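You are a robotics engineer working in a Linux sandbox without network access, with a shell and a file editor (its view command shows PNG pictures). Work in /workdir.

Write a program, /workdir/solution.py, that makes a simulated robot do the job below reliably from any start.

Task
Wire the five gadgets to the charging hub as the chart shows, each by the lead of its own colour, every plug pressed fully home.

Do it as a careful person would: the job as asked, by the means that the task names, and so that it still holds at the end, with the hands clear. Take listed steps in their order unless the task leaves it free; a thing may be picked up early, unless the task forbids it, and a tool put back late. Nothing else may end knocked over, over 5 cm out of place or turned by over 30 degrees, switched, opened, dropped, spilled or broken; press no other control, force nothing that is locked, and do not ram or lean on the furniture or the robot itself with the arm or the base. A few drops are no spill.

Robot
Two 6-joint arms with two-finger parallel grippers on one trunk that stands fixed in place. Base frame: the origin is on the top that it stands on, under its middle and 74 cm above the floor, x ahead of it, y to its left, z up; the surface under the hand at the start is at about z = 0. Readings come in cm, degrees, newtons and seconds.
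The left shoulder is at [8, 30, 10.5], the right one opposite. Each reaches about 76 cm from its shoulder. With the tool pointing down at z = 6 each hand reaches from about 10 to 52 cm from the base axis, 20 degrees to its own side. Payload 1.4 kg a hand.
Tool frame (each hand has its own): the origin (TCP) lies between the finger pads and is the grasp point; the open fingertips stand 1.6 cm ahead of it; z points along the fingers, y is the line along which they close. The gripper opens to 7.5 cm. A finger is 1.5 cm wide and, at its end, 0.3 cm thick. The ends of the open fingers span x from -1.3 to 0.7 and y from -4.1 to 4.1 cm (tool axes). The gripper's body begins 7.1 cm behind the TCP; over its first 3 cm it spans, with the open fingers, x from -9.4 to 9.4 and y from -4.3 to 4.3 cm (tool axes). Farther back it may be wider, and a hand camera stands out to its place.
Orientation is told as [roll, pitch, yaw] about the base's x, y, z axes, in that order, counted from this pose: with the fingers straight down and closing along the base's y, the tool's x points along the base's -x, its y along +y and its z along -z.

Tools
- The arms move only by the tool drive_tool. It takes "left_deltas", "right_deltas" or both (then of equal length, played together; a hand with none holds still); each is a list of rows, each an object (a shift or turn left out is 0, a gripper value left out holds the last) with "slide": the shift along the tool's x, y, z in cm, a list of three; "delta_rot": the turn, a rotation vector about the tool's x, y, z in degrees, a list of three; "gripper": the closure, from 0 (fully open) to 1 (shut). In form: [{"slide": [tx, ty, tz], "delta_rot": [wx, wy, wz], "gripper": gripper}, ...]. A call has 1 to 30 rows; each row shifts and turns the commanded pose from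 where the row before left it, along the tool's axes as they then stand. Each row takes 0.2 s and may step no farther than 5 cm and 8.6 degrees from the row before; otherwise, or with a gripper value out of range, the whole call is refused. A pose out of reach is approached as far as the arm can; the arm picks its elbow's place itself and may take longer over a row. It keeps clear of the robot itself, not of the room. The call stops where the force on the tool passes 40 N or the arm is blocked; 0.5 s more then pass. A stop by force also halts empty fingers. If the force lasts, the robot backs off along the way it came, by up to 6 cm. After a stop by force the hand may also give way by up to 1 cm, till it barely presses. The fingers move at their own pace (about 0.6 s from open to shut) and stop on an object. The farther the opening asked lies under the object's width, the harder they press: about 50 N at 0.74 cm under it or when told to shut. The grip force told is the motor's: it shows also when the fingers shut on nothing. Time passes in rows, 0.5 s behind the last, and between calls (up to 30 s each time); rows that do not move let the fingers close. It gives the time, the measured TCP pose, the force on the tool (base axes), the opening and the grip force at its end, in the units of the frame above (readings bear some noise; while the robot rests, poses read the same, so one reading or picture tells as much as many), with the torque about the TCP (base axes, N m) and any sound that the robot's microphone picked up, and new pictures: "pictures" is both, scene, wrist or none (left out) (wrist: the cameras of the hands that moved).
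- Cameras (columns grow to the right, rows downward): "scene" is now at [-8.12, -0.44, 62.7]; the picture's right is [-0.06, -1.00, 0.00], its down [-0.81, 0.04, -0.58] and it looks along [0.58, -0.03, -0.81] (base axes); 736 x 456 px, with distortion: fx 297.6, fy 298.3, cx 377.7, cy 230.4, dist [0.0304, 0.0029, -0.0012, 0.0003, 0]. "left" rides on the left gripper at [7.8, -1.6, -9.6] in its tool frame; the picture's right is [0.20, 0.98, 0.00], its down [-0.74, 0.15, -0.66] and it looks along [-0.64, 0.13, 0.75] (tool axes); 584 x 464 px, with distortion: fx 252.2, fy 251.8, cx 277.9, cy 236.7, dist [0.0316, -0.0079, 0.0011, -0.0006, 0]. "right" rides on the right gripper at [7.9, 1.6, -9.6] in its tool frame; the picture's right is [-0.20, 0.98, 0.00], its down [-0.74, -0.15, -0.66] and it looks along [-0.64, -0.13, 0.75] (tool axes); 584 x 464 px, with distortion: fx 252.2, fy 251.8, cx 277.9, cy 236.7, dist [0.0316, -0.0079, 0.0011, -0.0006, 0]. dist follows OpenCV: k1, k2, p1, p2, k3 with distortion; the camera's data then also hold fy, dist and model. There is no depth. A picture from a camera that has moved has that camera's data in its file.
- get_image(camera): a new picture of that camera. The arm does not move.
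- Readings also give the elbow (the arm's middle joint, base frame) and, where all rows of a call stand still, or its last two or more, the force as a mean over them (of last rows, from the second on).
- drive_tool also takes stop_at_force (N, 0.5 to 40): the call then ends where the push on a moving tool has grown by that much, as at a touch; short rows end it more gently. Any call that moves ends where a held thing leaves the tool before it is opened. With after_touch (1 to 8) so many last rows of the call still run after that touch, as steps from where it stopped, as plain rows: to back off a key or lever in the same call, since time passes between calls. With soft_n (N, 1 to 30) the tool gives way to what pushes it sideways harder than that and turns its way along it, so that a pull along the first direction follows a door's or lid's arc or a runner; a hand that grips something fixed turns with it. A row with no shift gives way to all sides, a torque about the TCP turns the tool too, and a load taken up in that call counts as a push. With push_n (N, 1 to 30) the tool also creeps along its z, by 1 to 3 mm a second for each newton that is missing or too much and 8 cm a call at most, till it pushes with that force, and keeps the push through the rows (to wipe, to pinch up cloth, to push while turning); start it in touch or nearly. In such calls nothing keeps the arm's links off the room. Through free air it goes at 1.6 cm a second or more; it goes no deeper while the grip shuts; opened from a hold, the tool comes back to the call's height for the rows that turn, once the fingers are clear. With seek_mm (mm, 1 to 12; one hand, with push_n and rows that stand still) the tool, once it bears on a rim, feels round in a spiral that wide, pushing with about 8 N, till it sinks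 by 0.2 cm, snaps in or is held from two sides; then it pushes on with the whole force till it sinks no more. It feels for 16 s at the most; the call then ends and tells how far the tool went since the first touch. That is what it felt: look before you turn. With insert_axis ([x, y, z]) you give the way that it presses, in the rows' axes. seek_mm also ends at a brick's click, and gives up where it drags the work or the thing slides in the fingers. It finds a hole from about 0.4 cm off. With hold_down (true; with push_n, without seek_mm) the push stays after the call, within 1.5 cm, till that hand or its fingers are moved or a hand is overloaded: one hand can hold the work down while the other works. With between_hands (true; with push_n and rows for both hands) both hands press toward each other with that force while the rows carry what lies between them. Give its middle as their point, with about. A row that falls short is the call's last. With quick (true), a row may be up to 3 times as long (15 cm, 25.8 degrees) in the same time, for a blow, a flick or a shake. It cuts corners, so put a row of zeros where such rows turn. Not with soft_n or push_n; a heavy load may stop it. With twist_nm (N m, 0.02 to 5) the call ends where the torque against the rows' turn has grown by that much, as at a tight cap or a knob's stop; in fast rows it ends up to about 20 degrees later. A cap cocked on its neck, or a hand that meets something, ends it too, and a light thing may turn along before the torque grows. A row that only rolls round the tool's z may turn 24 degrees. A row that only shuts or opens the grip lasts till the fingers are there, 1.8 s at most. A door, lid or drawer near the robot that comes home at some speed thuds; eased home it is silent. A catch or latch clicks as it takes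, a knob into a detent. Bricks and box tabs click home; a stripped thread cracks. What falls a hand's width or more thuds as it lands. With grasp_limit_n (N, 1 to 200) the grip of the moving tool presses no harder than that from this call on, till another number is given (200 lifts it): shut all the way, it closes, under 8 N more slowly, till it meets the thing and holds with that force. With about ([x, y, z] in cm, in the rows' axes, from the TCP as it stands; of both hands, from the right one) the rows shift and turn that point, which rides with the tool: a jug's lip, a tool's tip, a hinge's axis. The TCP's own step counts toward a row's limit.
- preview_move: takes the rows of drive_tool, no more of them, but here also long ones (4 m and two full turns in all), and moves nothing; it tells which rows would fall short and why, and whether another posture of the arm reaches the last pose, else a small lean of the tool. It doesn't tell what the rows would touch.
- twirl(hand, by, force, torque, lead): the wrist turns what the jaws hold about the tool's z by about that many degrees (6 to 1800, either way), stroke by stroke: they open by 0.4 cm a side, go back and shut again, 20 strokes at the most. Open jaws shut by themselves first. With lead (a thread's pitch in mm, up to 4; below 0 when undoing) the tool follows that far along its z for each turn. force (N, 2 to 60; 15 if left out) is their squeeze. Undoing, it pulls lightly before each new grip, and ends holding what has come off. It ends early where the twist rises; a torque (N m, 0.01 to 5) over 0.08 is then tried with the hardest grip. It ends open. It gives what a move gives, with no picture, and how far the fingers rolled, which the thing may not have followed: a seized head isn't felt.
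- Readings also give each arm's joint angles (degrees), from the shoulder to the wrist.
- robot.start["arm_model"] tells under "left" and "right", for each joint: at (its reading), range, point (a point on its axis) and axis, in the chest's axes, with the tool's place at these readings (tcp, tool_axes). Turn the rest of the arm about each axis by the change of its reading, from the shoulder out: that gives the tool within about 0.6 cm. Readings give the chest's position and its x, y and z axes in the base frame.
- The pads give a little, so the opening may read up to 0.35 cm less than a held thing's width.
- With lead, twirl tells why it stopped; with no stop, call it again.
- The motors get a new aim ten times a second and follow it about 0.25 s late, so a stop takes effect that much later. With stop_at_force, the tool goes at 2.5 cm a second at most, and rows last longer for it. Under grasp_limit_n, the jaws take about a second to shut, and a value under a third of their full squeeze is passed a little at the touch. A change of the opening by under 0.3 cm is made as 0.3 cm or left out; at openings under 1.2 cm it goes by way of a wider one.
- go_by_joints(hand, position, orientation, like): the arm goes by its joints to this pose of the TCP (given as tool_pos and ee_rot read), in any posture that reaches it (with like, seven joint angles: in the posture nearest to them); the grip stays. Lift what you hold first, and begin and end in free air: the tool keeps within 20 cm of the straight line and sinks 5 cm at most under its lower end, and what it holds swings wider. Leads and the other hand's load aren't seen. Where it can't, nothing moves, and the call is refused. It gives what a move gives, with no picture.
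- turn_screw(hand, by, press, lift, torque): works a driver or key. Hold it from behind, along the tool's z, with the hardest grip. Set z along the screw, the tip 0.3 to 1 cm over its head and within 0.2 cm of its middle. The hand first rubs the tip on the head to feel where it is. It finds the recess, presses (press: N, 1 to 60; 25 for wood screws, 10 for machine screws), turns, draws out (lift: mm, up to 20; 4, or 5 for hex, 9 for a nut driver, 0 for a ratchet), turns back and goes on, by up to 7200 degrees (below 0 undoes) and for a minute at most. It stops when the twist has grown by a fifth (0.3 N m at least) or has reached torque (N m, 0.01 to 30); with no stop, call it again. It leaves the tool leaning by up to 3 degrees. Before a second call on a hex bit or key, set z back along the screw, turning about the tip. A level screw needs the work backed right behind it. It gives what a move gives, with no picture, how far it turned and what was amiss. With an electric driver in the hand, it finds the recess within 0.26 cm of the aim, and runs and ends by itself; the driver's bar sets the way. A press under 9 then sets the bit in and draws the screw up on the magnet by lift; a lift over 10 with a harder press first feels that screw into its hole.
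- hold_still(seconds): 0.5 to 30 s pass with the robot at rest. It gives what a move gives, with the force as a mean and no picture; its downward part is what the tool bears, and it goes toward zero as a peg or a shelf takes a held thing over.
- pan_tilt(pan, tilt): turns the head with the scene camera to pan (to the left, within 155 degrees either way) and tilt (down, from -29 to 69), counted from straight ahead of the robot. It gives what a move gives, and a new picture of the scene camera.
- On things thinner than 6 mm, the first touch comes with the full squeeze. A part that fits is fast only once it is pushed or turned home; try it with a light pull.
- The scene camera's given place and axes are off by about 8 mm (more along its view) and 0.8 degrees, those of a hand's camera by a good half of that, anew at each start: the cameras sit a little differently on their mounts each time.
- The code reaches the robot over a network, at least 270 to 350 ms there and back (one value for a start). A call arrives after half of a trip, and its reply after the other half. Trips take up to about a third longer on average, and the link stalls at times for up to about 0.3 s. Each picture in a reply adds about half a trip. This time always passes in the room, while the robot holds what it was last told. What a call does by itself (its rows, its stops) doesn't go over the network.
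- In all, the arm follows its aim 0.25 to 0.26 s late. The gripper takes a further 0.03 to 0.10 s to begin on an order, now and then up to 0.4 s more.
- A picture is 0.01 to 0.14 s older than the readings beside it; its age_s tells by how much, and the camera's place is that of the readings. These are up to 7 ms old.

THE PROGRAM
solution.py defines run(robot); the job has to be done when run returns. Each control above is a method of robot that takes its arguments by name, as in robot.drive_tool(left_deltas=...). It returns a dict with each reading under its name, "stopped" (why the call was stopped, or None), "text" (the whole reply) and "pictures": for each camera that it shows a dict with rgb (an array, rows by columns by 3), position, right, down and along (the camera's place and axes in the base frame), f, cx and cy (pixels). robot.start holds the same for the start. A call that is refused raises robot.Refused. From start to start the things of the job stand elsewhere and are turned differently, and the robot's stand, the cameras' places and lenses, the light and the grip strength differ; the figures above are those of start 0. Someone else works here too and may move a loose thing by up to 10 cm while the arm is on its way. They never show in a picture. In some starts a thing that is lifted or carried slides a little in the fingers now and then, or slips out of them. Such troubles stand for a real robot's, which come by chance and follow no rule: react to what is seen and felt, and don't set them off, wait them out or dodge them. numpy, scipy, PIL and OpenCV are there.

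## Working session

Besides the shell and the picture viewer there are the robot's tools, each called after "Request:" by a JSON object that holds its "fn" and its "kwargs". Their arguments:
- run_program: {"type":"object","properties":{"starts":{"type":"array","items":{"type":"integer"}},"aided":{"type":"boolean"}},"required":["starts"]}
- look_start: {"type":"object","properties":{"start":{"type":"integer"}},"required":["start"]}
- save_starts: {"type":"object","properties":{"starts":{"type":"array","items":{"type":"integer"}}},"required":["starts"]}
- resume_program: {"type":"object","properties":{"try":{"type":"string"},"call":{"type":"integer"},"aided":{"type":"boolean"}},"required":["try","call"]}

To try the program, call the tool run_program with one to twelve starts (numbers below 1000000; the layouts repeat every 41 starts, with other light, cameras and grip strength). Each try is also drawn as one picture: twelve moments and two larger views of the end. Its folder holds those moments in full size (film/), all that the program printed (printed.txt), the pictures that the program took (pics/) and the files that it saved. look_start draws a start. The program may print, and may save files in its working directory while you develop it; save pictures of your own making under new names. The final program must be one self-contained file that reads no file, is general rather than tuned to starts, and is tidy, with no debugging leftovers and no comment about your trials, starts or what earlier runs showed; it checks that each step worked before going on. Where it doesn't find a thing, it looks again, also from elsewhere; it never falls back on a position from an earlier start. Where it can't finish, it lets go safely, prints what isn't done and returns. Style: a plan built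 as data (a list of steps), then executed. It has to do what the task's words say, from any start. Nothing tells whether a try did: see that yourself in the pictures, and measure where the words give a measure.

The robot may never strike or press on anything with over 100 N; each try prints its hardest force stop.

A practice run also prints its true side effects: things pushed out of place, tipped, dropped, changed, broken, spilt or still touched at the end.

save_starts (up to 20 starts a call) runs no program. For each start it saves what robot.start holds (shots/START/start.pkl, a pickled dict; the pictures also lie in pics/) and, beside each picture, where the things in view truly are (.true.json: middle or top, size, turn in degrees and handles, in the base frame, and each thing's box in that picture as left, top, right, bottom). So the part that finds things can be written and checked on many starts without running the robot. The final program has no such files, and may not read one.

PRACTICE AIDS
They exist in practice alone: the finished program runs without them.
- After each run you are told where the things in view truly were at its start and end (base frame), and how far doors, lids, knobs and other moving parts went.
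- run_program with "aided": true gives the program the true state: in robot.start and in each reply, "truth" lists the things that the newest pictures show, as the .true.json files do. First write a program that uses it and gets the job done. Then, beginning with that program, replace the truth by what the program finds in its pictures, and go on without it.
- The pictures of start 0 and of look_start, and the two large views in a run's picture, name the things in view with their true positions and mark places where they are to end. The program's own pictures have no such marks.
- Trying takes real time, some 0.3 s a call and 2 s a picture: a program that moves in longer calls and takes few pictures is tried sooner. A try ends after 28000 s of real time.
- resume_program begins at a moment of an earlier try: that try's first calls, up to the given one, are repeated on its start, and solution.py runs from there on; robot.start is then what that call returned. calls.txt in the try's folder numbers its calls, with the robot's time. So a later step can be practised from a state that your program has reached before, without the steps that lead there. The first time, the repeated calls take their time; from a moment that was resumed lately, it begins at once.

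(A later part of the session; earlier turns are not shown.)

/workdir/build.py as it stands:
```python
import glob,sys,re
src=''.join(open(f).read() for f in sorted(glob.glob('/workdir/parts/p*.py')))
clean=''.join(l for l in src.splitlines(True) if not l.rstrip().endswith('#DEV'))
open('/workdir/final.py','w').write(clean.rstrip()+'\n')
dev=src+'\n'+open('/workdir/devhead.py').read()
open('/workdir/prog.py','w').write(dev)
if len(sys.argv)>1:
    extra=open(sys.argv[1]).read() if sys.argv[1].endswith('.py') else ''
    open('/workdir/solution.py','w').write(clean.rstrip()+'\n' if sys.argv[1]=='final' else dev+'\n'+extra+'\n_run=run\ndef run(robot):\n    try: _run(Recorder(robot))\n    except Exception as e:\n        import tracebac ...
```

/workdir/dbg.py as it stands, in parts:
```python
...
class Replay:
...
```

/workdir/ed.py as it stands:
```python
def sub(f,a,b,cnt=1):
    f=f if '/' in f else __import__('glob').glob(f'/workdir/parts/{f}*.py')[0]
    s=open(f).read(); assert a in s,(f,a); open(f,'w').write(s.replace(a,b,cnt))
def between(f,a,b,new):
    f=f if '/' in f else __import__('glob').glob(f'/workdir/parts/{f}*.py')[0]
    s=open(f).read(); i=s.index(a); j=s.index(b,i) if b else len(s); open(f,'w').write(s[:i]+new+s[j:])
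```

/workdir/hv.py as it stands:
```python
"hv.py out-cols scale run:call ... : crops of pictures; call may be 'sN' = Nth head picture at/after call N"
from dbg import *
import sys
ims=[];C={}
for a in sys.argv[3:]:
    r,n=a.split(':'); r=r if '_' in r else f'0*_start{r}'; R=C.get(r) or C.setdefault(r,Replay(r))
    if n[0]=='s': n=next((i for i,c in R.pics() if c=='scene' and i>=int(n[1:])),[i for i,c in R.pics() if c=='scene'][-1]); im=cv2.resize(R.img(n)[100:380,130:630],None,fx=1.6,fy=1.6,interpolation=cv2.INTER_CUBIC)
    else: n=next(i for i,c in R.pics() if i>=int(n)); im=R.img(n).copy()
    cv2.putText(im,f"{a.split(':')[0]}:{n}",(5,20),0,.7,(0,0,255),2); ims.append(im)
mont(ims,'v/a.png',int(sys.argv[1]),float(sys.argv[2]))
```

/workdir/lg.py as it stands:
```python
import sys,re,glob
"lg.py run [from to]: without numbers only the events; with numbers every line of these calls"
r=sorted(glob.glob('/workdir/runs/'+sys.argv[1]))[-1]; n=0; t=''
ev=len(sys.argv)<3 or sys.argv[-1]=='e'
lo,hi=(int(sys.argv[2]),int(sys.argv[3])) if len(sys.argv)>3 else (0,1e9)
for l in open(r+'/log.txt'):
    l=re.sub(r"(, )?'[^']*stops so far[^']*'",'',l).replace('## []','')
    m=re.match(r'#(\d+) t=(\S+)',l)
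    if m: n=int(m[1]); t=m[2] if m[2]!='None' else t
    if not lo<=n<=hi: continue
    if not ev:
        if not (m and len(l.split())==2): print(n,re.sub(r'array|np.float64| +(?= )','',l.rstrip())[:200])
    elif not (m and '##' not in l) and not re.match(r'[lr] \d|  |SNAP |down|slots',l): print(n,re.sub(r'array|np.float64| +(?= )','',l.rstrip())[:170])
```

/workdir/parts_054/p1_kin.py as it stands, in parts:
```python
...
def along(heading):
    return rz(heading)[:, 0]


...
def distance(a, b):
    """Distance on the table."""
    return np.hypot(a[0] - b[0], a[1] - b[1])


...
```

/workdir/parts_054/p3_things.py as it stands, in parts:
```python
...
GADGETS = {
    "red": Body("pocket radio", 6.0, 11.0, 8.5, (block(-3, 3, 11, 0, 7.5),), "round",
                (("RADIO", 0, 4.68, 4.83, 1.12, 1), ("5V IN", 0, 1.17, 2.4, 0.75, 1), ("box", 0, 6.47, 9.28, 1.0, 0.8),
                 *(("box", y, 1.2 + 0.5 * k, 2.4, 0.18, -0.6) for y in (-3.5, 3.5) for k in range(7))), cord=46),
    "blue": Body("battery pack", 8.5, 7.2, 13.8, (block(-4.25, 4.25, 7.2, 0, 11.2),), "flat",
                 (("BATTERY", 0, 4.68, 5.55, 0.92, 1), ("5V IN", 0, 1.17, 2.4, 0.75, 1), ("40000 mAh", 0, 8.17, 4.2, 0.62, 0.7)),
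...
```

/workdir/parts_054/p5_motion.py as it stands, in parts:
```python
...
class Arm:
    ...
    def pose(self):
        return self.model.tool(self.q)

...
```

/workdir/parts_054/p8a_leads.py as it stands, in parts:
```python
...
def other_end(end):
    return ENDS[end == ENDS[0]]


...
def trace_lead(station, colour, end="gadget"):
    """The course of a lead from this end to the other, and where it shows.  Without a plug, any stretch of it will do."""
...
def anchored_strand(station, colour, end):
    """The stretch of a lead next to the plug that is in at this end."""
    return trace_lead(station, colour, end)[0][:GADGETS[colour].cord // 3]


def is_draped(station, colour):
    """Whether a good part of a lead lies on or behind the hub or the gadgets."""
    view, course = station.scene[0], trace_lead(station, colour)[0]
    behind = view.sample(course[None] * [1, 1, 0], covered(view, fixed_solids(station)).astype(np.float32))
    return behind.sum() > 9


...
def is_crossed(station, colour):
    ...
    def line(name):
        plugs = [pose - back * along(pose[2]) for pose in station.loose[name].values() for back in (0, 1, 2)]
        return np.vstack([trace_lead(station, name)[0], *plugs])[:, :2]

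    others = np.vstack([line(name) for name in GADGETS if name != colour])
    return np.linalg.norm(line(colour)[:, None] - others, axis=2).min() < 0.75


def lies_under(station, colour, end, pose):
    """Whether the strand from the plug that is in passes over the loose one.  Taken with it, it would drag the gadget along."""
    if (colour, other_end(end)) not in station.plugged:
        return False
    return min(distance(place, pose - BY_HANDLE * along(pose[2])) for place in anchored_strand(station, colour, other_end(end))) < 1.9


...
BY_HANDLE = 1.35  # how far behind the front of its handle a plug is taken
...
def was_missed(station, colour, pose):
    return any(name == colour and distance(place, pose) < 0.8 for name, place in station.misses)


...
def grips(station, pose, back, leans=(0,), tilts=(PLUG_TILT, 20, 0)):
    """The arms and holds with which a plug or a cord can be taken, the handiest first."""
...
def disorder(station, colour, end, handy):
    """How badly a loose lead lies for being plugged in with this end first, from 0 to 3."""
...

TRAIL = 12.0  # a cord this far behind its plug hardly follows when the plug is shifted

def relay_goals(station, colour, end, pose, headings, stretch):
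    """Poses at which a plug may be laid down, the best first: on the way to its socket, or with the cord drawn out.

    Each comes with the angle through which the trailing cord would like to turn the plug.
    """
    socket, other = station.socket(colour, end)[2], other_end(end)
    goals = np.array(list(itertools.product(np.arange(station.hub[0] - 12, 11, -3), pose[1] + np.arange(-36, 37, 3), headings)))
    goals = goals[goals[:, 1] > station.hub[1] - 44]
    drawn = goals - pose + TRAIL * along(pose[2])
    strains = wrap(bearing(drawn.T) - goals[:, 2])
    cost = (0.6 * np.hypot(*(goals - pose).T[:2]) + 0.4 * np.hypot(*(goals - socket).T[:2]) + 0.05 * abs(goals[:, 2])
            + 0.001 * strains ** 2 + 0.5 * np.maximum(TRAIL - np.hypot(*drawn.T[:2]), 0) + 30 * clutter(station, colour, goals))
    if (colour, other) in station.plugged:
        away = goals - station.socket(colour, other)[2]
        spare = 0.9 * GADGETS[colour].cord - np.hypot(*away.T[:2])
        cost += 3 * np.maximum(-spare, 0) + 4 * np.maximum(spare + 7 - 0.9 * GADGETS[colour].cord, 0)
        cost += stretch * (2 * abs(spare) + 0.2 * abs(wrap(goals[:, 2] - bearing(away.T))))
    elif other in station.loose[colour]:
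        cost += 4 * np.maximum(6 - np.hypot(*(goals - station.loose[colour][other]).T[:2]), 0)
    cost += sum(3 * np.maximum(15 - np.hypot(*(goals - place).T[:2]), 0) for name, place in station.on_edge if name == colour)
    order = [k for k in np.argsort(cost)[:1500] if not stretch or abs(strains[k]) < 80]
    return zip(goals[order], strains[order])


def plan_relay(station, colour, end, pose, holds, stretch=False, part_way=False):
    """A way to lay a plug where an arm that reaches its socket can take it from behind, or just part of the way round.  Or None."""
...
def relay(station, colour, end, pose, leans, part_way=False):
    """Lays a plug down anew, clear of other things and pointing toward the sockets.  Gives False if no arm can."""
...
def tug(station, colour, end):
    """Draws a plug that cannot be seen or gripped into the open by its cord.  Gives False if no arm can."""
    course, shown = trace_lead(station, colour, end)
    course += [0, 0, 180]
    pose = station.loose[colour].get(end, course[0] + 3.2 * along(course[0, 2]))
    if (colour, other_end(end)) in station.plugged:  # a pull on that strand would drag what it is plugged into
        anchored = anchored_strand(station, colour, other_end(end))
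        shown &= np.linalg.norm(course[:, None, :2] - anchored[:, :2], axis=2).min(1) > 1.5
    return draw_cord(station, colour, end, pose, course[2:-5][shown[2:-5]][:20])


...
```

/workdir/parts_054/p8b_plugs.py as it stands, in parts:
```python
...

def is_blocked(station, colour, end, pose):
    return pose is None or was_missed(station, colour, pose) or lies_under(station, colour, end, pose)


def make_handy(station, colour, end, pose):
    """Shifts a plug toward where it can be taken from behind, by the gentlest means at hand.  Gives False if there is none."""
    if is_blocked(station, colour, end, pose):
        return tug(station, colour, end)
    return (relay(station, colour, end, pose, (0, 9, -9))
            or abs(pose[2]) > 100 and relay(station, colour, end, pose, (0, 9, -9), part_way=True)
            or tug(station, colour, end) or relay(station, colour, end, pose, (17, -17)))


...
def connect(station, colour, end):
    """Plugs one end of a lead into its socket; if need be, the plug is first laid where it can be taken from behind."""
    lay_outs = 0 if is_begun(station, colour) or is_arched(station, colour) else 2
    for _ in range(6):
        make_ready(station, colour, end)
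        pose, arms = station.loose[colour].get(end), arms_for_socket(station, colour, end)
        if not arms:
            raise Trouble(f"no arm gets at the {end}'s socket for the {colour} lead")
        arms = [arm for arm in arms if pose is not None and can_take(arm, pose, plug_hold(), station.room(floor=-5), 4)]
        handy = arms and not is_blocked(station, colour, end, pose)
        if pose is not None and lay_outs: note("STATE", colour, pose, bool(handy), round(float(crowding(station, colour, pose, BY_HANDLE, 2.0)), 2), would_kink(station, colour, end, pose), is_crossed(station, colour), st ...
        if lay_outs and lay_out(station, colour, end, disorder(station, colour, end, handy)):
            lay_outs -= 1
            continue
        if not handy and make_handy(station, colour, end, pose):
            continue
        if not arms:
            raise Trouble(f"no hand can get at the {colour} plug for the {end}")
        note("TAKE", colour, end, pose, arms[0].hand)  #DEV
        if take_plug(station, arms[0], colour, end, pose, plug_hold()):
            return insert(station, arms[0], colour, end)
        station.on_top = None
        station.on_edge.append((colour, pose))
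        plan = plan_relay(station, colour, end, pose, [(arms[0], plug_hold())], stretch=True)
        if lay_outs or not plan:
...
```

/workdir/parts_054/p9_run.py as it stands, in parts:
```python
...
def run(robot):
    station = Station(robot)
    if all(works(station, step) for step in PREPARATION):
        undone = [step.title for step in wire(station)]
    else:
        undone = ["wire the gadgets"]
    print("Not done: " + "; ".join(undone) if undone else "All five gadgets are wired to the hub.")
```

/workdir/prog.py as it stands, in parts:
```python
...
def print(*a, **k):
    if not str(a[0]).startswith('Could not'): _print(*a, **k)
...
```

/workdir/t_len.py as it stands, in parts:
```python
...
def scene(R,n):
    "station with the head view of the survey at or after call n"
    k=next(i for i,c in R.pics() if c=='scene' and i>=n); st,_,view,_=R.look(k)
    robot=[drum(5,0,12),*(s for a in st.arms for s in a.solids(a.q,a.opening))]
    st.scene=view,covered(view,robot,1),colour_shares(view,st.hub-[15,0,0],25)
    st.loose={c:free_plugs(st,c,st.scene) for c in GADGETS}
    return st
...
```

View /workdir/runs/054_start396/film.png

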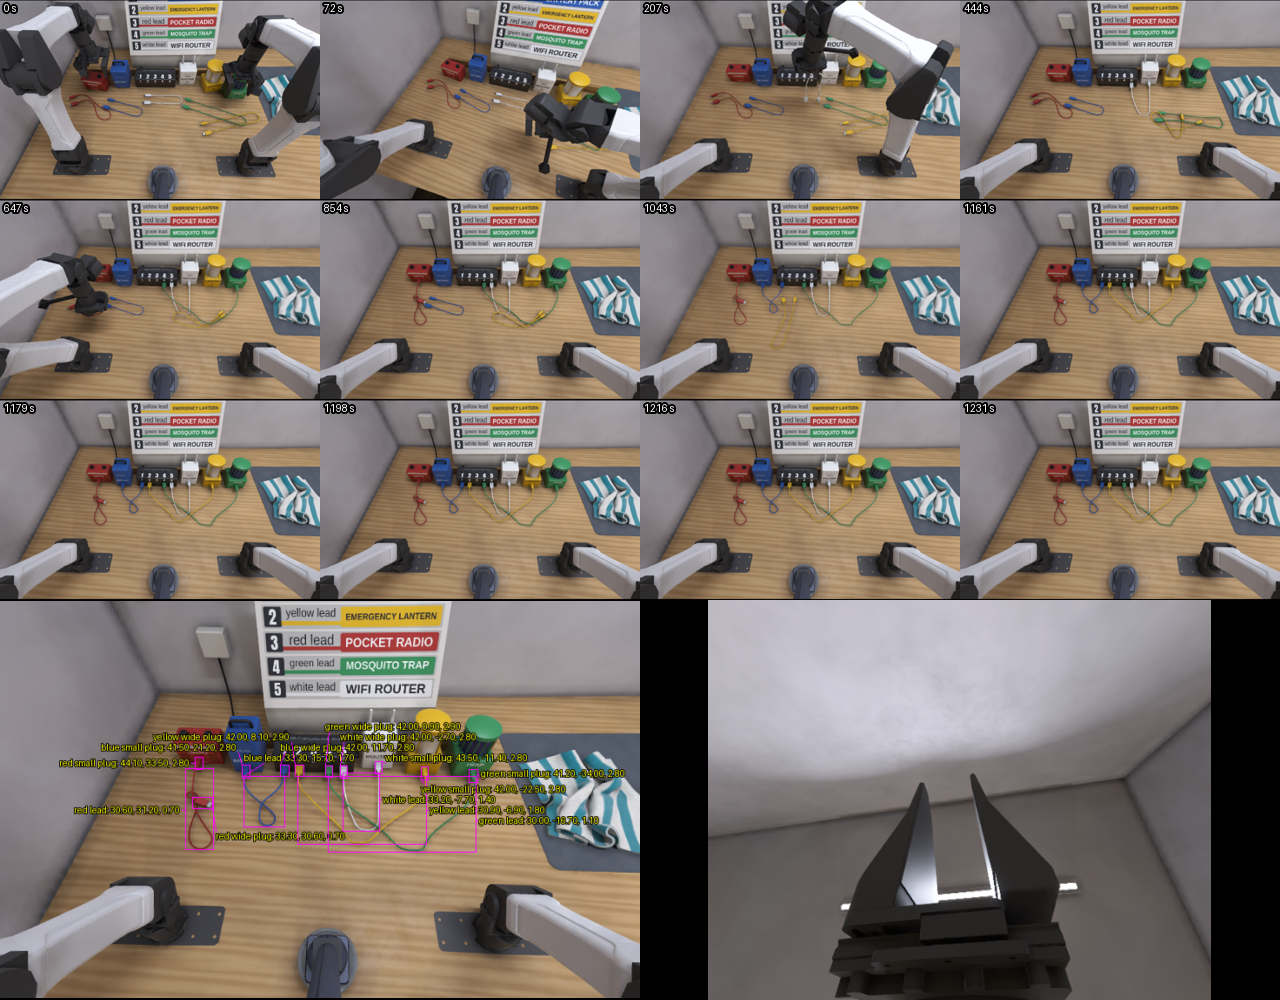

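```bash
cd /workdir && python3 lg.py 054_start396 222 316 | cut -c1-220 | grep -v "plugs \(blue\|yellow\)"; python3 hv.py 3 2 054_start396:s226 054_start396:s242 054_start396:s258 054_start396:s274 054_start396:s298 054_start396:s313; cat t_len.py | head -40
```

```text
222 r 7 [37.21 0.89 10.77] [ 0.1 -0.9 -0.6 0.4 0. 0.3] [-0.9 -1.3 -2.5] 3.0
222 STEP plug the red lead into the pocket radio
223 r 10 [ 32.45 -29.74 30.04] [-1. -0.4 -0.4 0.1 -0.8 -0.9] [ 0. 1.1 -0.4] 3.0
224 #224 t=609.7 go_by_joints
225 r 10 [ 26.22 -29.87 61.07] [-2.8 0.2 -1.1 -0.1 -2.5 1.1] [ 0.9 0.9 -2.8] 3.0
225 SNAP 225
226 #226 t=613.8 pan_tilt scene
226  gadget red [48.44 33.64 -0.24] 0.64 [-0.1 -0.29 -2.17]
226  gadget blue [47.07 21.24 0.1 ] 0.79 [ 0.41 0.14 -0.91]
226  gadget white [ 48.19 -11.28 1.13] 0.68 [-0.72 -0.1 -1.27]
226  gadget yellow [ 47.4 -22.48 -0.58] 0.71 [ 0.01 -0.06 4.42]
226  gadget green [ 47.06 -33.93 1.15] 0.52 [ -0.13 -0.05 -13.19]
226  plugs red [([32.1, 43.2, 120.9], 1.0, 2.12), ([35.8, 45.5, 121.8], 1.0, 1.7)]
226 STATE red [ 35.8 45.53 121.78] False 0.1 False False [ 32.07 43.2 120.95]
226 LAY red gadget [ 24.69 25.37 118.18] left 0 {'gadget': ([ 35.92, 41.56, 100.34]), 'hub': ([31.59, 40.75, 99.51])} 9.561554090084687
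227 l 10 [32.13 30. 32.48] [-0.4 0.3 0.7 0.6 -0.2 -0.1] [ 0.6 0.9 -0.8] 6.5
228 #228 t=626.0 left
228 l 13 [24.78 25.32 8.12] [-0.1 0.9 0.2 -0.2 -0.1 0.6] [ 1.9 -0.2 0.1] 1.97
228 cord [0.18 0.09 0. ] -0.2 0.0 0.96 0.73
229 l 3 [24.92 25.45 3.15] [ 0.3 0.4 0.5 -0.5 0.3 0.1] [ 0.8 -1. 1. ] 1.97
230 l 3 [24.93 25.49 1.62] [-0. 0.8 1. -1.3 -0.3 -0.3] [-1.1 -0.7 5.1] 1.97
230 down [ 0.09 -0.02 0.02] [-1.1 -0.7 5.1]
231 #231 t=631.0 ## ['stopped in row 1 (left hand): the held thing left the tool; the commanded pose is now the measured one']
231 l 1 [24.81 25.46 1.62] [-0. 0.8 1. -1.5 -0.5 0.1] [ 0.4 -1.2 1.3] 0.17
231  raise the left arm stopped: stopped in row 1 (left hand): the held thing left the tool; the commanded pose is now the measured one
231 width 0.17 0.4
232 l 2 [24.61 25.55 2.54] [ 0.1 -0.3 -0.7 0.3 -0.4 0.3] [-0.3 0.1 -2. ] 0.31
232 cord held 0.31 5.4
233 l 30 [27.11 31.01 29.09] [ 0.3 0.1 -0.6 0.3 0. 0.6] [-1. -1.7 -2.2] 0.31
234 l 30 [21.38 29.87 9.43] [ 0. -0.1 0.3 -0.3 0.2 -0.2] [2.6 1.2 1.6] 0.31
235 l 6 [18.21 26.77 2.46] [-0.2 0.9 0.5 -0.7 0. -0.4] [1. 0.7 1.5] 0.31
236 l 1 [18.19 26.92 1.69] [ 0.6 0.6 0.2 -0.3 -0.2 0.4] [-0.2 -0.1 1.2] 0.31
237 l 1 [18.14 26.95 1.65] [ 0.6 0.6 0.1 -0.3 -0.2 0.3] [-0.8 -0.1 0.3] 2.02
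238 l 4 [18.16 27. 8.02] [ 0.5 -0.1 -1. 0.6 0.4 0.4] [ 0.7 -0.1 -1.4] 2.02
239 l 14 [31.68 29.73 31.48] [ 0.6 0.1 -0.2 -0.8 0.4 -0.4] [-1. -1.5 -0.5] 2.02
240 #240 t=657.3 go_by_joints
241 l 10 [23.93 29.65 63.23] [ 0.3 -0.5 0.2 -1. 0.4 -0.3] [ 0. 1. -1.6] 2.02
241 SNAP 241
242 #242 t=661.5 pan_tilt scene
242  gadget red [48.45 33.64 -0.36] 0.64 [-0.09 -0.29 -2.28]
242  gadget blue [47.07 21.25 0.25] 0.79 [ 0.4 0.11 -1.11]
242  gadget white [ 48.18 -11.3 0.74] 0.68 [-0.67 -0.11 -1.4 ]
242  gadget yellow [ 47.39 -22.47 -0.6 ] 0.7 [ 0.02 -0.06 4.34]
242  gadget green [ 47.06 -33.94 0.96] 0.52 [ -0.14 -0.02 -13.34]
242  plugs red [([29.2, 43.8, 103.9], 1.0, 1.96), ([34.1, 38.2, 118.3], 1.0, 1.75)]
242 STATE red [ 34.09 38.17 118.34] False 0.09 False True [ 29.15 43.83 103.88]
242 LAY red gadget [ 18.1 25.94 106.34] right 42 {'gadget': ([28.16, 32.56, 60. ]), 'hub': ([24.35, 34.76, 60. ])} 10.372895260444842
243 r 10 [ 32.41 -30.04 31.01] [-0.2 0.4 0.5 0.6 -0.3 0.1] [-0.2 -2. 1.6] 3.0
244 #244 t=674.0 right
244 r 19 [18.61 24.64 8.47] [ 0.2 1.2 -1.4 0.1 -0.6 -0.1] [-1.2 -3.6 -1.3] 1.99
244 cord [ 0.22 -0.06 0.4 ] -0.4 0.2 1.0 0.36
245 r 4 [18.7 24.56 3.25] [-0.2 1. 0. -0.1 -0.3 -0. ] [1.2 1.1 0.9] 1.99
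246 r 4 [18.45 24.61 1.95] [ 0.1 1.6 0.6 -1.2 0.5 -0.3] [ 0.8 -0.4 5.3] 2.02
246 down [-0.23 -0.02 0.29] [ 0.8 -0.4 5.3]
247 r 1 [18.43 24.62 1.96] [ 0.1 1.6 0.6 -1.2 0.6 -0.2] [-0.2 0.1 3.9] 0.29
247 width 0.29 0.4
248 r 4 [18.88 24.71 2.87] [-0.1 -0.7 -0.3 -0. 0.2 -0.1] [-1.2 -1.5 -0.9] 0.29
248 cord held 0.29 4.2
249 r 30 [23.84 30.42 28.1 ] [-0.2 -0.6 -0.4 -0.4 -0.6 -0.5] [1.3 3.8 2.1] 0.29
250 r 30 [17.64 18.32 13.79] [ 0.3 -0.8 0.7 -0.6 0.4 0.5] [3.1 5.1 1.4] 0.29
251 r 10 [13.89 11.62 2.46] [ 0.4 -0.8 0.7 -0.9 0.4 0.6] [1.9 2.4 0.2] 0.29
252 r 3 [13.82 11.6 1.85] [ 0.4 1. 0.4 -0.6 0.5 0.3] [ 0.6 -3.7 6.6] 0.29
253 r 1 [13.81 11.52 1.85] [ 0.5 1. 0.4 -0.8 0.7 0.2] [ 0. -0.6 0.7] 1.99
254 r 5 [13.84 11.61 8.26] [ 0.5 -0.5 -0.8 0.1 0.6 -0.1] [-0.2 -1.8 -1. ] 1.99
255 r 20 [ 32.65 -30. 30.07] [ 0.3 -0.8 -0.1 0.2 0.8 0.7] [-0.1 0.3 -2. ] 1.99
256 #256 t=708.2 go_by_joints
257 r 10 [ 26.25 -29.93 61.12] [-2.3 -0.3 -0.1 -1. -2.1 1.1] [ 0.4 -1.3 0.5] 1.99
257 SNAP 257
258 #258 t=712.4 pan_tilt scene
258  gadget red [48.42 33.65 0.27] 0.64 [-0.05 -0.26 -3. ]
258  gadget blue [47.06 21.25 0.21] 0.79 [ 0.41 0.12 -1.09]
258  gadget white [ 48.16 -11.26 1.26] 0.67 [-0.68 -0.13 -1.63]
258  gadget yellow [ 47.39 -22.46 -0.38] 0.7 [ 0.01 -0.07 4.03]
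258  gadget green [ 47.04 -33.95 0.75] 0.52 [ -0.12 -0.01 -13.13]
258  plugs red [([21.3, 32.6, 111.4], 1.0, 1.89), ([24.4, 31.6, 121.3], 1.0, 1.44)]
258 RELAY red gadget [ 24.45 31.59 121.28] [35.26 31.59 45. ] left [-1.4 0. 1.6] [ 0. 0. -1.]
259 l 10 [32.06 29.76 32.35] [ 0.1 0.5 0.3 0.7 -0.2 0. ] [-0.1 -0.2 1.1] 2.02
260 #260 t=723.2 left
260 l 19 [25.13 30.39 8.1 ] [ 0.4 0.2 0.5 0.1 -0.3 -0.3] [ 0.1 -0.3 0.8] 2.71
260 close look [ 24.45 31.59 121.28] [([-0.26, 0.07, 2.56], 1.0, 1.14), ([-3.17, 1.16, -13.73], 1.0, 1.74)]
261 l 3 [25.2 30.43 3.25] [-0.1 0.2 0.7 -0.6 -0.1 -0.1] [ 0.6 -0.1 1.3] 2.71
262 l 1 [24.94 30.37 3.09] [ 0. -0.5 0.5 -0.2 0.3 -0. ] [ 0.7 -0.3 -0.1] 2.71
263 l 1 [25.21 30.5 3.32] [-0.4 -0.5 -0.5 -0.2 -0.1 -0.4] [-0.8 -0.8 -1.6] 2.71
264 l 5 [25.27 30.29 1.61] [-0.2 0.8 1. -1.1 -0.1 -0.1] [-1.4 0.3 6. ] 2.71
264 down [ 0.18 -0.07 0.01] [-1.4 0.3 6. ]
265 l 1 [25.12 30.17 1.62] [-0.1 0.7 1.1 -1.6 -0.3 -0.1] [-1.6 1.3 6.1] 1.1
265 width 1.1 1.2
266 #266 t=735.8 left
266 l 24 [30.83 27.09 3.72] [-0.5 0.5 -0.6 -0.4 -0.3 0.1] [-1.3 1.1 -1.1] 1.1
267 l 4 [34.24 30.58 2.9 ] [ 0.3 0.6 -0.5 0. -0.3 0.3] [-3.7 -1.2 -0.1] 1.1
268 l 2 [34.36 30.5 1.89] [ 0.1 0.8 0.5 -0.3 -0. 0.3] [0.9 0.1 0.8] 1.1
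269 l 1 [34.27 30.53 1.8 ] [ 0.1 0.6 0.5 -0.4 0.1 0.1] [-0.5 -0.1 0.6] 3.0
270 l 4 [34.25 30.57 7.78] [ 0.4 -0.6 -0.9 0.5 0.3 0. ] [-1.7 0.6 -2.4] 3.0
271 l 9 [32.28 30. 31.36] [-0.3 -0.1 -1. 0.9 0. 0.2] [ 0.1 -0.2 -1.1] 3.0
272 #272 t=745.4 go_by_joints
273 l 10 [23.99 29.52 63.14] [ 2.2 -0.2 -0.6 -0.3 2. -1. ] [-0.3 -0.2 -3. ] 3.0
273 SNAP 273
274 #274 t=749.6 pan_tilt scene
274  gadget red [48.43 33.62 -0.52] 0.64 [-0.07 -0.27 -2.12]
274  gadget blue [47.07 21.24 -0.01] 0.79 [ 0.4 0.15 -0.88]
274  gadget white [ 48.19 -11.28 1.01] 0.68 [-0.61 -0.13 -2.56]
274  gadget yellow [ 47.39 -22.46 -0.42] 0.71 [ 0.02 -0.06 4.14]
274  gadget green [ 47.04 -33.95 0.77] 0.51 [ -0.13 -0. -13.09]
274  plugs red [([34.6, 31.7, 68.5], 1.0, 1.41), ([21.4, 33.1, 123.9], 1.0, 1.92)]
274 TAKE red gadget [34.63 31.69 68.54] left
275 l 10 [32.08 29.8 32.54] [0.1 0.2 1. 0.3 0. 0.2] [ 0.5 -0.7 1.3] 3.0
276 #276 t=758.9 left
276 l 11 [33.67 29.11 8.29] [-0.3 0.7 0.8 -0.5 -0.5 -0.7] [0.2 0.4 1.7] 2.69
276 close look [34.63 31.69 68.54] [([-0.09, 0.37, 0.22], 1.0, 1.12)]
277 l 3 [33.39 29.34 3.3 ] [ 0.3 0.9 0.5 -0.7 -0.7 -0.3] [0.3 0. 1.5] 2.69
278 l 1 [33.48 29.3 3.11] [ 0.1 0.4 -0.6 -0.7 -0.6 0. ] [-2.6 1.7 -1.6] 2.69
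279 l 1 [33.59 29.39 3.23] [ 0.2 -0.7 0.8 -0.3 -0.3 -0.3] [ 2.6 -1.5 -1. ] 2.69
280 l 4 [33.42 29.32 1.66] [-0.1 0.9 1. -1.7 0.1 0.3] [-0.5 1.1 2.5] 2.69
280 down [-0.1 -0.03 -0. ] [-0.5 1.1 2.5]
281 l 1 [33.42 29.29 1.62] [ 0. 0.8 1. -1.7 0.2 0.4] [0.7 0.1 2.8] 1.1
281 width 1.1 1.2
282 #282 t=770.6 left
282 l 20 [36.18 33.69 9.29] [ 0.5 0.5 -0.8 0.2 0.5 0.5] [-1.4 -0.3 -1.6] 1.1
282 face [-0.16 0.22 0.17] 0.62 [-5.59 -0.02 5.38]
283 #283 t=773.0 left
283 l 7 [36.54 33.94 5.4 ] [-0.3 0.7 -0.8 0.2 -0.5 0.2] [-1.5 1.1 -1.6] 1.1
283 held [0.2 0.35] 0.54 0.82
284 #284 t=776.3 left
284 l 10 [39.89 33.76 3.63] [ 0.2 -0.3 0.2 -0.6 0.2 -0.1] [ 1.4 0. -0.2] 1.1
284 face [ 0.15 -0.09 0.02] 0.49 [-1.71 0.05 -0.1 ]
285 l 3 [41.42 33.69 4.06] [-0.4 0.7 -0.8 0.3 -0.4 -0.3] [-1.8 -0.7 -0.1] 1.1
286 l 6 [41.96 33.75 4.43] [-0.2 0.6 -1.1 -2.4 0.2 -0.1] [-3.9 0. 1.4] 1.1
287 #287 t=781.1 left
287 l 2 [41.97 33.75 4.41] [-0.3 0.9 -1.6 -2.2 0.2 -0.1] [-5.5 0.3 0.9] 1.1
287 face [ 0.18 -0.01 0.12] 0.48 [0.23 0.14 0.9 ]
287 touch [0.06 0.15 0.81] [-5.5 0.3 0.9]
288 l 25 [42.22 33.55 4.09] [-0. 0.3 -0.5 -3.2 0.1 -0.1] [-1.8 0.1 1.1] 1.1
288 spiral [0. 0.] [0. 0.] [ 0.25 -0.07 0.46] [-1.8 0.1 1.1]
289 l 5 [42.17 33.67 3.87] [-0.1 -0.4 0.1 -4.6 0.4 -0.3] [-4.3 1.1 3.5] 1.1
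289 straightened 47.23270882212647 [0.23 0.07 0.13]
290 l 13 [42.57 33.55 4.06] [ -0. -0.1 -2.8 -12.7 1.3 0.3] [-11.3 -0.7 -0.5] 1.1
290 press 11 [ 0.65 -0.04 0.42] [-11.3 -0.7 -0.5] False
291 #291 t=795.9 ## ['heard: snap']
291 l 13 [43.08 33.55 4.02] [ -0.3 -0.5 -4.8 -18.4 1.5 0.3] [-15.5 0. -2.5] 1.1
291 press 17 [ 1.17 -0.05 0.43] [-15.5 0. -2.5] True
292 l 7 [42.82 33.6 3.8 ] [ 0. 0. -1.1 -2.2 0.4 0.5] [-1.5 -0.7 -1.1] 1.1
292 eased [0.9 0.02 0.16] [-1.5 -0.7 -1.1]
293 l 4 [42.78 33.58 3.85] [-0.1 0.3 -0.5 0.1 -0.2 0.3] [-1.2 -0.6 -1.5] 2.4
294 l 7 [38.86 33.63 11.16] [ 0.3 -0.3 -0.5 -0. 0.3 0.1] [-0.1 -0.1 -1. ] 2.4
294 STEP plug the red lead into port 3
295 l 6 [32.16 30.03 31.23] [-0.6 0. -1.2 0.7 -0.6 -0.6] [ 1.1 0.4 -0.9] 2.4
296 #296 t=805.1 go_by_joints
297 l 10 [23.84 29.51 63.17] [ 1.9 -0.2 -0.2 -0.8 1.6 -1. ] [ 0.4 -1.3 0.5] 2.4
297 SNAP 297
298 #298 t=809.3 pan_tilt scene
298  gadget red [48.45 33.43 -0.26] 0.62 [-0.23 -0.33 -0.86]
298  gadget blue [47.07 21.22 -0.19] 0.79 [ 0.4 0.16 -0.7 ]
298  gadget white [ 48.18 -11.28 0.98] 0.67 [-0.72 -0.1 -1.12]
298  gadget yellow [ 47.38 -22.46 -0.5 ] 0.7 [ 0.01 -0.11 4.19]
298  gadget green [ 47.06 -33.92 1.24] 0.52 [ -0.15 -0.04 -13.56]
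298  plugs red [([21.5, 38.8, 156.2], 1.0, 1.94), ([41.6, 35.2, 35.2], -0.35, 0.64), ([34.6, 32.0, 38.1], -0.42, 0.56)]
298 RELAY red hub [ 21.51 38.76 156.17] [ 35.26 29.76 -60. ] left [-1.3 -0. 1.6] [ 0. 0. -1.]
299 l 10 [32.14 29.76 32.46] [0.2 0.4 0.5 0.8 0.1 0.4] [ 0.3 -1.2 1.1] 2.4
300 #300 t=818.5 left
300 l 9 [22.82 38.43 8.08] [-0. 0.5 0.7 -0.5 -0.4 -0.1] [ 0.8 -0.9 1.7] 3.31
300 close look [ 21.51 38.76 156.17] [([0.08, 0.16, 1.29], 1.0, 1.57)]
301 l 3 [22.7 38.35 3.14] [ 0.1 0.4 0.6 -0.6 0.2 -0.2] [-0.7 -0.1 1.4] 3.31
302 l 3 [22.71 38.47 1.66] [-0.2 1. 1.1 -1.6 -0.3 0. ] [ 0.9 -1.8 7. ] 3.29
302 down [-0.04 0.04 0.06] [ 0.9 -1.8 7. ]
303 l 1 [22.76 38.52 1.7 ] [-0.2 1. 1.2 -1.6 -0.2 0. ] [ 0.2 -1.9 5.5] 1.7
303 width 1.7 1.8
304 l 30 [29.83 35.85 3.9 ] [-0.2 -0.7 0.6 -0.7 0.1 -0.6] [ 1.7 0.5 -0.1] 1.7
305 #305 t=832.8 left
305 l 10 [32. 35.09 3.47] [-0.3 -0.4 0.3 -0.4 0.2 -0.5] [1.2 0.7 0.1] 1.7
306 l 4 [34.64 30.83 2.85] [-0.2 0.5 -0.6 -0.5 0.2 -0.1] [-2.1 0.4 0.2] 1.7
307 l 2 [34.84 31.02 2.04] [-0. 1. 0.4 -0.1 -0.2 0.2] [ 1.2 -0.2 3.6] 1.7
308 l 1 [34.84 30.96 1.82] [ 0.1 0.7 0.2 0.3 -0.2 0.2] [0.4 0. 0. ] 3.6
309 l 4 [34.59 30.86 7.95] [-0. -0.4 -0.8 0.5 -0.1 0.1] [-0.7 0.5 -2.4] 3.6
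310 l 17 [32.2 29.97 31.4 ] [-0.3 -0.5 -0.3 0.1 0. 0.5] [ 0. 0.7 -1.3] 3.6
311 #311 t=844.1 go_by_joints
312 l 10 [23.98 29.63 63.12] [-0.1 -0.3 -0.3 -0.7 -0.1 -0.2] [ 0.2 -1.3 -1.4] 3.6
312 SNAP 312
313 #313 t=848.2 pan_tilt scene
313  gadget red [48.44 33.43 -0.2 ] 0.62 [-0.22 -0.31 -1.01]
313  gadget blue [47.07 21.23 -0.11] 0.79 [ 0.4 0.15 -0.77]
313  gadget white [ 48.16 -11.3 0.58] 0.68 [-0.66 -0.11 -1.3 ]
313  gadget yellow [ 47.4 -22.49 -0.75] 0.7 [ 0.01 -0.04 4.59]
313  gadget green [ 47.06 -33.95 0.85] 0.51 [ -0.13 -0.04 -13.09]
313  plugs red [([33.1, 29.8, -100.7], 1.0, 2.04), ([41.6, 35.4, 33.7], -0.32, 0.65)]
313  raise no hand can get at the red plug for the hub
313 TROUBLE no hand can get at the red plug for the hub
313 STEP plug the red lead into port 3
313 SNAP 313
314 #314 t=853.7 pan_tilt scene
314  gadget red [48.43 33.44 0.11] 0.61 [-0.21 -0.32 -1.24]
314  gadget blue [47.07 21.23 -0.17] 0.79 [ 0.4 0.15 -0.72]
314  gadget white [ 48.19 -11.28 1. ] 0.68 [-0.58 -0.13 -2.77]
314  gadget yellow [ 47.39 -22.45 -0.24] 0.7 [ 0.03 -0.1 3.87]
314  gadget green [ 47.04 -33.95 0.76] 0.51 [ -0.12 -0.02 -13.14]
314  plugs red [([33.1, 29.8, -100.9], 1.0, 2.08), ([41.7, 35.3, 32.6], -0.34, 0.65)]
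314  raise no hand can get at the red plug for the hub
314 TROUBLE no hand can get at the red plug for the hub
314 STEP plug the red lead into port 3
314 SNAP 314
315 #315 t=859.1 pan_tilt scene
315  gadget red [48.44 33.44 -0.08] 0.61 [-0.2 -0.32 -1.24]
315  gadget blue [47.06 21.24 0.05] 0.79 [ 0.41 0.18 -0.93]
315  gadget white [ 48.18 -11.28 0.98] 0.68 [-0.61 -0.11 -2.4 ]
315  gadget yellow [ 47.39 -22.46 -0.42] 0.7 [ 0.02 -0.07 4.26]
315  gadget green [ 47.04 -33.94 0.86] 0.52 [ -0.12 -0.02 -13.24]
315  plugs red [([33.1, 29.8, -102.1], 1.0, 2.05), ([41.6, 35.3, 32.6], -0.35, 0.64)]
315  raise no hand can get at the red plug for the hub
315 TROUBLE no hand can get at the red plug for the hub
315 STEP plug the red lead into port 3
315 SNAP 315
316 #316 t=864.2 pan_tilt scene
316  gadget red [48.44 33.43 -0.26] 0.62 [-0.24 -0.36 -0.73]
316  gadget blue [47.06 21.24 0.14] 0.79 [ 0.41 0.13 -1.03]
316  gadget white [ 48.18 -11.28 1.06] 0.68 [-0.69 -0.13 -1.78]
316  gadget yellow [ 47.39 -22.47 -0.52] 0.7 [ 0.02 -0.06 4.37]
316  gadget green [ 47.05 -33.93 1.15] 0.51 [ -0.13 -0.05 -13.31]
316  plugs red [([33.1, 29.8, -99.3], 1.0, 2.09), ([41.6, 35.3, 32.0], -0.36, 0.66)]
316  raise no hand can get at the red plug for the hub
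316 TROUBLE no hand can get at the red plug for the hub
316 STEP plug the blue lead into the battery pack
316 SNAP 316
from dbg import *
import sys,prog
prog.note=lambda *a:None
def scene(R,n):
    "station with the head view of the survey at or after call n"
    k=next(i for i,c in R.pics() if c=='scene' and i>=n); st,_,view,_=R.look(k)
    robot=[drum(5,0,12),*(s for a in st.arms for s in a.solids(a.q,a.opening))]
    st.scene=view,covered(view,robot,1),colour_shares(view,st.hub-[15,0,0],25)
    st.loose={c:free_plugs(st,c,st.scene) for c in GADGETS}
    return st
if __name__=='__main__':
  for r in sorted(glob.glob('runs/022_*')):
    R=Replay(r[5:]); st=scene(R,R.snaps[1]+1); s=r[9:]
    for c in GADGETS:
        L=st.loose[c]; s+=f' | {c[0]}'
        for e,p in L.items():
            t=lead_from(st,c,e); o=L.get(other_end(e))
            if o is not None:
                d=np.hypot(*(t[:,:2]-(o-3.2*along(o[2]))[:2]).T); k=d[8:].argmin()+8 if len(d)>8 else 0
                s+=f' {k}/{len(t)}({d[k]:.1f})'
            else: s+=f' -/{len(t)}'
    print(s)
```

View /workdir/v/a.png

```text
read_image /workdir/v/a.png failed: ret.returncode=1, ret.stderr=b'convert: the picture is 4800x1792 pixels; each side may be at most 4096\n'
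```

```bash
cd /workdir && cat hv.py; python3 hv.py 3 0.7 054_start396:s226 054_start396:s242 054_start396:s258 054_start396:s274 054_start396:s298 054_start396:s313
```

```text
"hv.py out-cols scale run:call ... : crops of pictures; call may be 'sN' = Nth head picture at/after call N"
from dbg import *
import sys
ims=[];C={}
for a in sys.argv[3:]:
    r,n=a.split(':'); r=r if '_' in r else f'0*_start{r}'; R=C.get(r) or C.setdefault(r,Replay(r))
    if n[0]=='s': n=next((i for i,c in R.pics() if c=='scene' and i>=int(n[1:])),[i for i,c in R.pics() if c=='scene'][-1]); im=cv2.resize(R.img(n)[100:380,130:630],None,fx=1.6,fy=1.6,interpolation=cv2.INTER_CUBIC)
    else: n=next(i for i,c in R.pics() if i>=int(n)); im=R.img(n).copy()
    cv2.putText(im,f"{a.split(':')[0]}:{n}",(5,20),0,.7,(0,0,255),2); ims.append(im)
mont(ims,'v/a.png',int(sys.argv[1]),float(sys.argv[2]))
```

View /workdir/v/a.png

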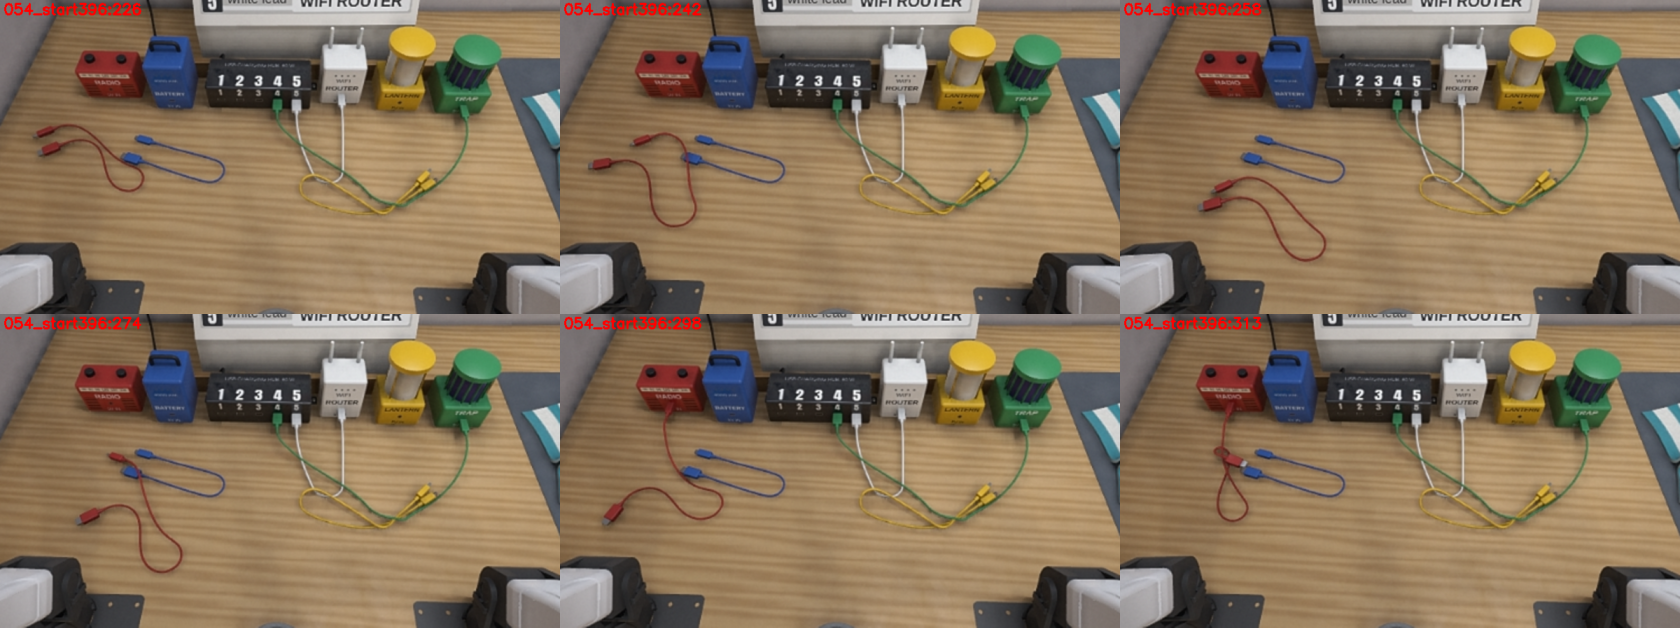

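```bash
cd /workdir && cat > e1.py <<'EOF'
from ed import *
sub('p8b', '''    if is_blocked(station, colour, end, pose):
        return tug(station, colour, end)
    return (relay(''', '''    return (relay(''')
sub('p8b', '''        handy = arms and not is_blocked(station, colour, end, pose)
''', '''        blocked = pose is None or was_missed(station, colour, pose) or lies_under(station, colour, end, pose)
        handy = arms and not blocked  #DEV
''')
sub('p8b', '''disorder(station, colour, end, handy)):''', '''disorder(station, colour, end, arms and not blocked)):''')
sub('p8b', '''        if not handy and make_handy(station, colour, end, pose):
            continue
''', '''        if blocked and tug(station, colour, end) or pose is not None and not arms and make_handy(station, colour, end, pose):
            continue
''')
between('p8b', 'def is_blocked(', 'def make_handy(', '')
sub('p8a', '''    drawn = goals - pose + TRAIL * along(pose[2])
''', '''    drawn = goals - trace_lead(station, colour, end)[0][TRAIL - 3]
''')
sub('p8a', 'TRAIL = 12.0 ', 'TRAIL = 12 ')
sub('p8a', '''        cost += stretch * (2 * abs(spare)''', '''        cost += 8 * np.maximum(5 - gaps_to(goals, anchored_strand(station, colour, other)), 0)
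        cost += stretch * (2 * abs(spare)''')
sub('p8a', '''def is_draped(''', '''def gaps_to(places, course):
    return np.linalg.norm(places[..., None, :2] - course[:, :2], axis=-1).min(-1)


def is_draped(''')
sub('p8a', '''        return np.vstack([trace_lead(station, name)[0], *plugs])[:, :2]

    others = np.vstack([line(name) for name in GADGETS if name != colour])
    return np.linalg.norm(line(colour)[:, None] - others, axis=2).min() < 0.75
''', '''        return np.vstack([trace_lead(station, name)[0], *plugs])

    return gaps_to(line(colour), np.vstack([line(name) for name in GADGETS if name != colour])).min() < 0.75
''')
sub('p8a', '''    return min(distance(place, pose - BY_HANDLE * along(pose[2])) for place in anchored_strand(station, colour, other_end(end))) < 1.9
''', '''    return gaps_to(pose - BY_HANDLE * along(pose[2]), anchored_strand(station, colour, other_end(end))) < 1.9
''')
sub('p8a', '''        anchored = anchored_strand(station, colour, other_end(end))
        shown &= np.linalg.norm(course[:, None, :2] - anchored[:, :2], axis=2).min(1) > 1.5
''', '''        shown &= gaps_to(course, anchored_strand(station, colour, other_end(end))) > 1.5
''')
EOF
python3 e1.py && python3 build.py dev && cat > t_rel.py <<'EOF'
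from t_len import *
import re
for f in sorted(glob.glob('runs/054_*/log.txt')):
    r=f.split('/')[1]; R=None
    import subprocess
    L=subprocess.run(['python3','lg.py',r],capture_output=True,text=True).stdout.splitlines()
    for i,l in enumerate(L):
        m=re.match(r'(\d+) RELAY (\w+) (\w+) ',l)
        if not m: continue
        R=R or Replay(r); st=scene(R,int(m[1])); c,e=m[2],m[3]; pose=st.loose[c][e]
        holds=list(itertools.islice(grips(st,pose,BY_HANDLE,(0,9,-9)),8))
        p=plan_relay(st,c,e,pose,holds)
        nxt=next((x for x in L[i+1:] if re.match(r'\d+ (TAKE|RELAY|TUG)',x)),'')
        print(r[9:],l[:75],'| new',None if p is None else p[3].round(0),'| trail',trace_lead(st,c,e)[0][9].round(0),(pose-12*along(pose[2])).round(0),'|',nxt[:50])
EOF
python3 t_rel.py
```

```text
369 313 RELAY yellow hub [ 13.31 -11.08 90.16] [23.3 -8.08 30. ] left [-0.05 -0 | new [20. -8. 30.] | trail [ 14. -23. 288.] [ 13. -23.  90.] | 328 RELAY yellow hub [23.64 -7.28 49.62] [26.3 -4.
369 328 RELAY yellow hub [23.64 -7.28 49.62] [26.3 -4.28 0. ] right [-1.99 0. 1 | new [29. -1. 30.] | trail [ 18. -18. 266.] [ 16. -16.  50.] | 344 TAKE yellow hub [26.59 -3.15 37.21] right
377 178 RELAY white hub [ 30.25 -2.15 137.84] [35.09 3.85 75. ] left [-0.05 -0. | new [35.  4. 45.] | trail [ 29.  -8. 156.] [ 39. -10. 138.] | 193 TAKE white hub [ 34.78 3.31 121.68] right
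379 291 RELAY blue hub [23.92 33.29 87.19] [32.37 30.29 15. ] left [-1.99 0. 1. | new [32. 30. 30.] | trail [ 24.  21. 276.] [23. 21. 87.] | 308 TAKE blue hub [33.54 33.16 48.52] left
379 377 RELAY yellow gadget [ 21.36 -15.03 70.55] [ 29.37 -18.03 15. ] right [- | new [ 29. -18.  15.] | trail [ 18. -27. 242.] [ 17. -26.  71.] | 393 TAKE yellow gadget [ 29.1 -17.8 36.01] right
379 416 RELAY yellow hub [ 17.26 -12.74 77.11] [23.37 -9.74 30. ] left [-0.05 - | new [ 23. -10.  30.] | trail [ 16. -25. 284.] [ 15. -24.  77.] | 432 RELAY yellow hub [23.7 -8.77 49.48] [23.37 -5.
379 432 RELAY yellow hub [23.7 -8.77 49.48] [23.37 -5.77 30. ] left [-0.05 -0.  | new [29. -3. 30.] | trail [ 18. -19. 256.] [ 16. -18.  49.] | 448 TAKE yellow hub [23.55 -4.95 53.55] right
380 231 RELAY white hub [25.85 25.51 85.64] [35.36 22.51 15. ] left [-1.4 0. 1. | new [35. 23. 15.] | trail [ 26.  13. 266.] [25. 14. 86.] | 246 TAKE white hub [35.67 23.17 46.54] left
380 294 RELAY yellow hub [18.1 18.89 66.63] [26.36 18.89 15. ] left [-1.4 0. 1. | new [26. 19. 15.] | trail [ 15.   7. 274.] [13.  8. 67.] | 309 TAKE yellow hub [26.7 19.59 48.1 ] left
383 495 RELAY red hub [39.42 24.79 90.33] [35.25 21.79 30. ] right [-2.65 0.26  | new [35. 25. 15.] | trail [ 30.  19. 187.] [34. 14. 61.] | 512 TAKE red hub [35.9 22.87 58.24] right
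387 235 RELAY green hub [ 21.73 -32.9 113.11] [ 29.12 -23.9 60. ] right [-1.4 - | new [ 26. -27.  45.] | trail [ 25. -44. 293.] [ 26. -44. 113.] | 251 TAKE green hub [ 29.52 -23.99 64.95] right
393 468 RELAY white gadget [ 36.02 -21.08 -86.72] [ 35.34 -24.08 15. ] right [- | new [ 35. -24.  15.] | trail [ 36.  -9. 129.] [ 35.  -9. -87.] | 482 TAKE white gadget [ 35.51 -24.68 -13.99] right
396 258 RELAY red gadget [ 24.45 31.59 121.28] [35.26 31.59 45. ] left [-1.4 0. | new [29. 32. 45.] | trail [ 24.  21. 229.] [ 31.  21. 121.] | 274 TAKE red gadget [34.63 31.69 68.54] left
396 298 RELAY red hub [ 21.51 38.76 156.17] [ 35.26 29.76 -60. ] left [-1.3 -0. | new [26. 39. 75.] | trail [ 26.  30. 228.] [ 32.  34. 156.] | 317 TAKE blue gadget [35.59 26.9 70.61] left
400 206 RELAY blue gadget [32.23 26.38 89.31] [35.24 32.38 60. ] left [-1.99 0. | new [32. 35. 30.] | trail [ 37.  16. 260.] [32. 14. 89.] | 221 TAKE blue gadget [35.08 32.05 63.05] left
400 267 RELAY red gadget [ 36.85 33.55 116.62] [35.24 6.55 30. ] left [-0.71 -0 | new [35.  7. 30.] | trail [ 42.  23. 279.] [ 42.  23. 117.] | 284 RELAY red gadget [ 31.02 2.31 140.57] [32.24 3
400 284 RELAY red gadget [ 31.02 2.31 140.57] [32.24 38.31 75. ] left [-1.3 -0. | new [  32.   -1. -105.] | trail [ 37.   6. 429.] [ 40.  -5. 141.] | 351 TAKE red gadget [31.25 20.7 8.97] left
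```

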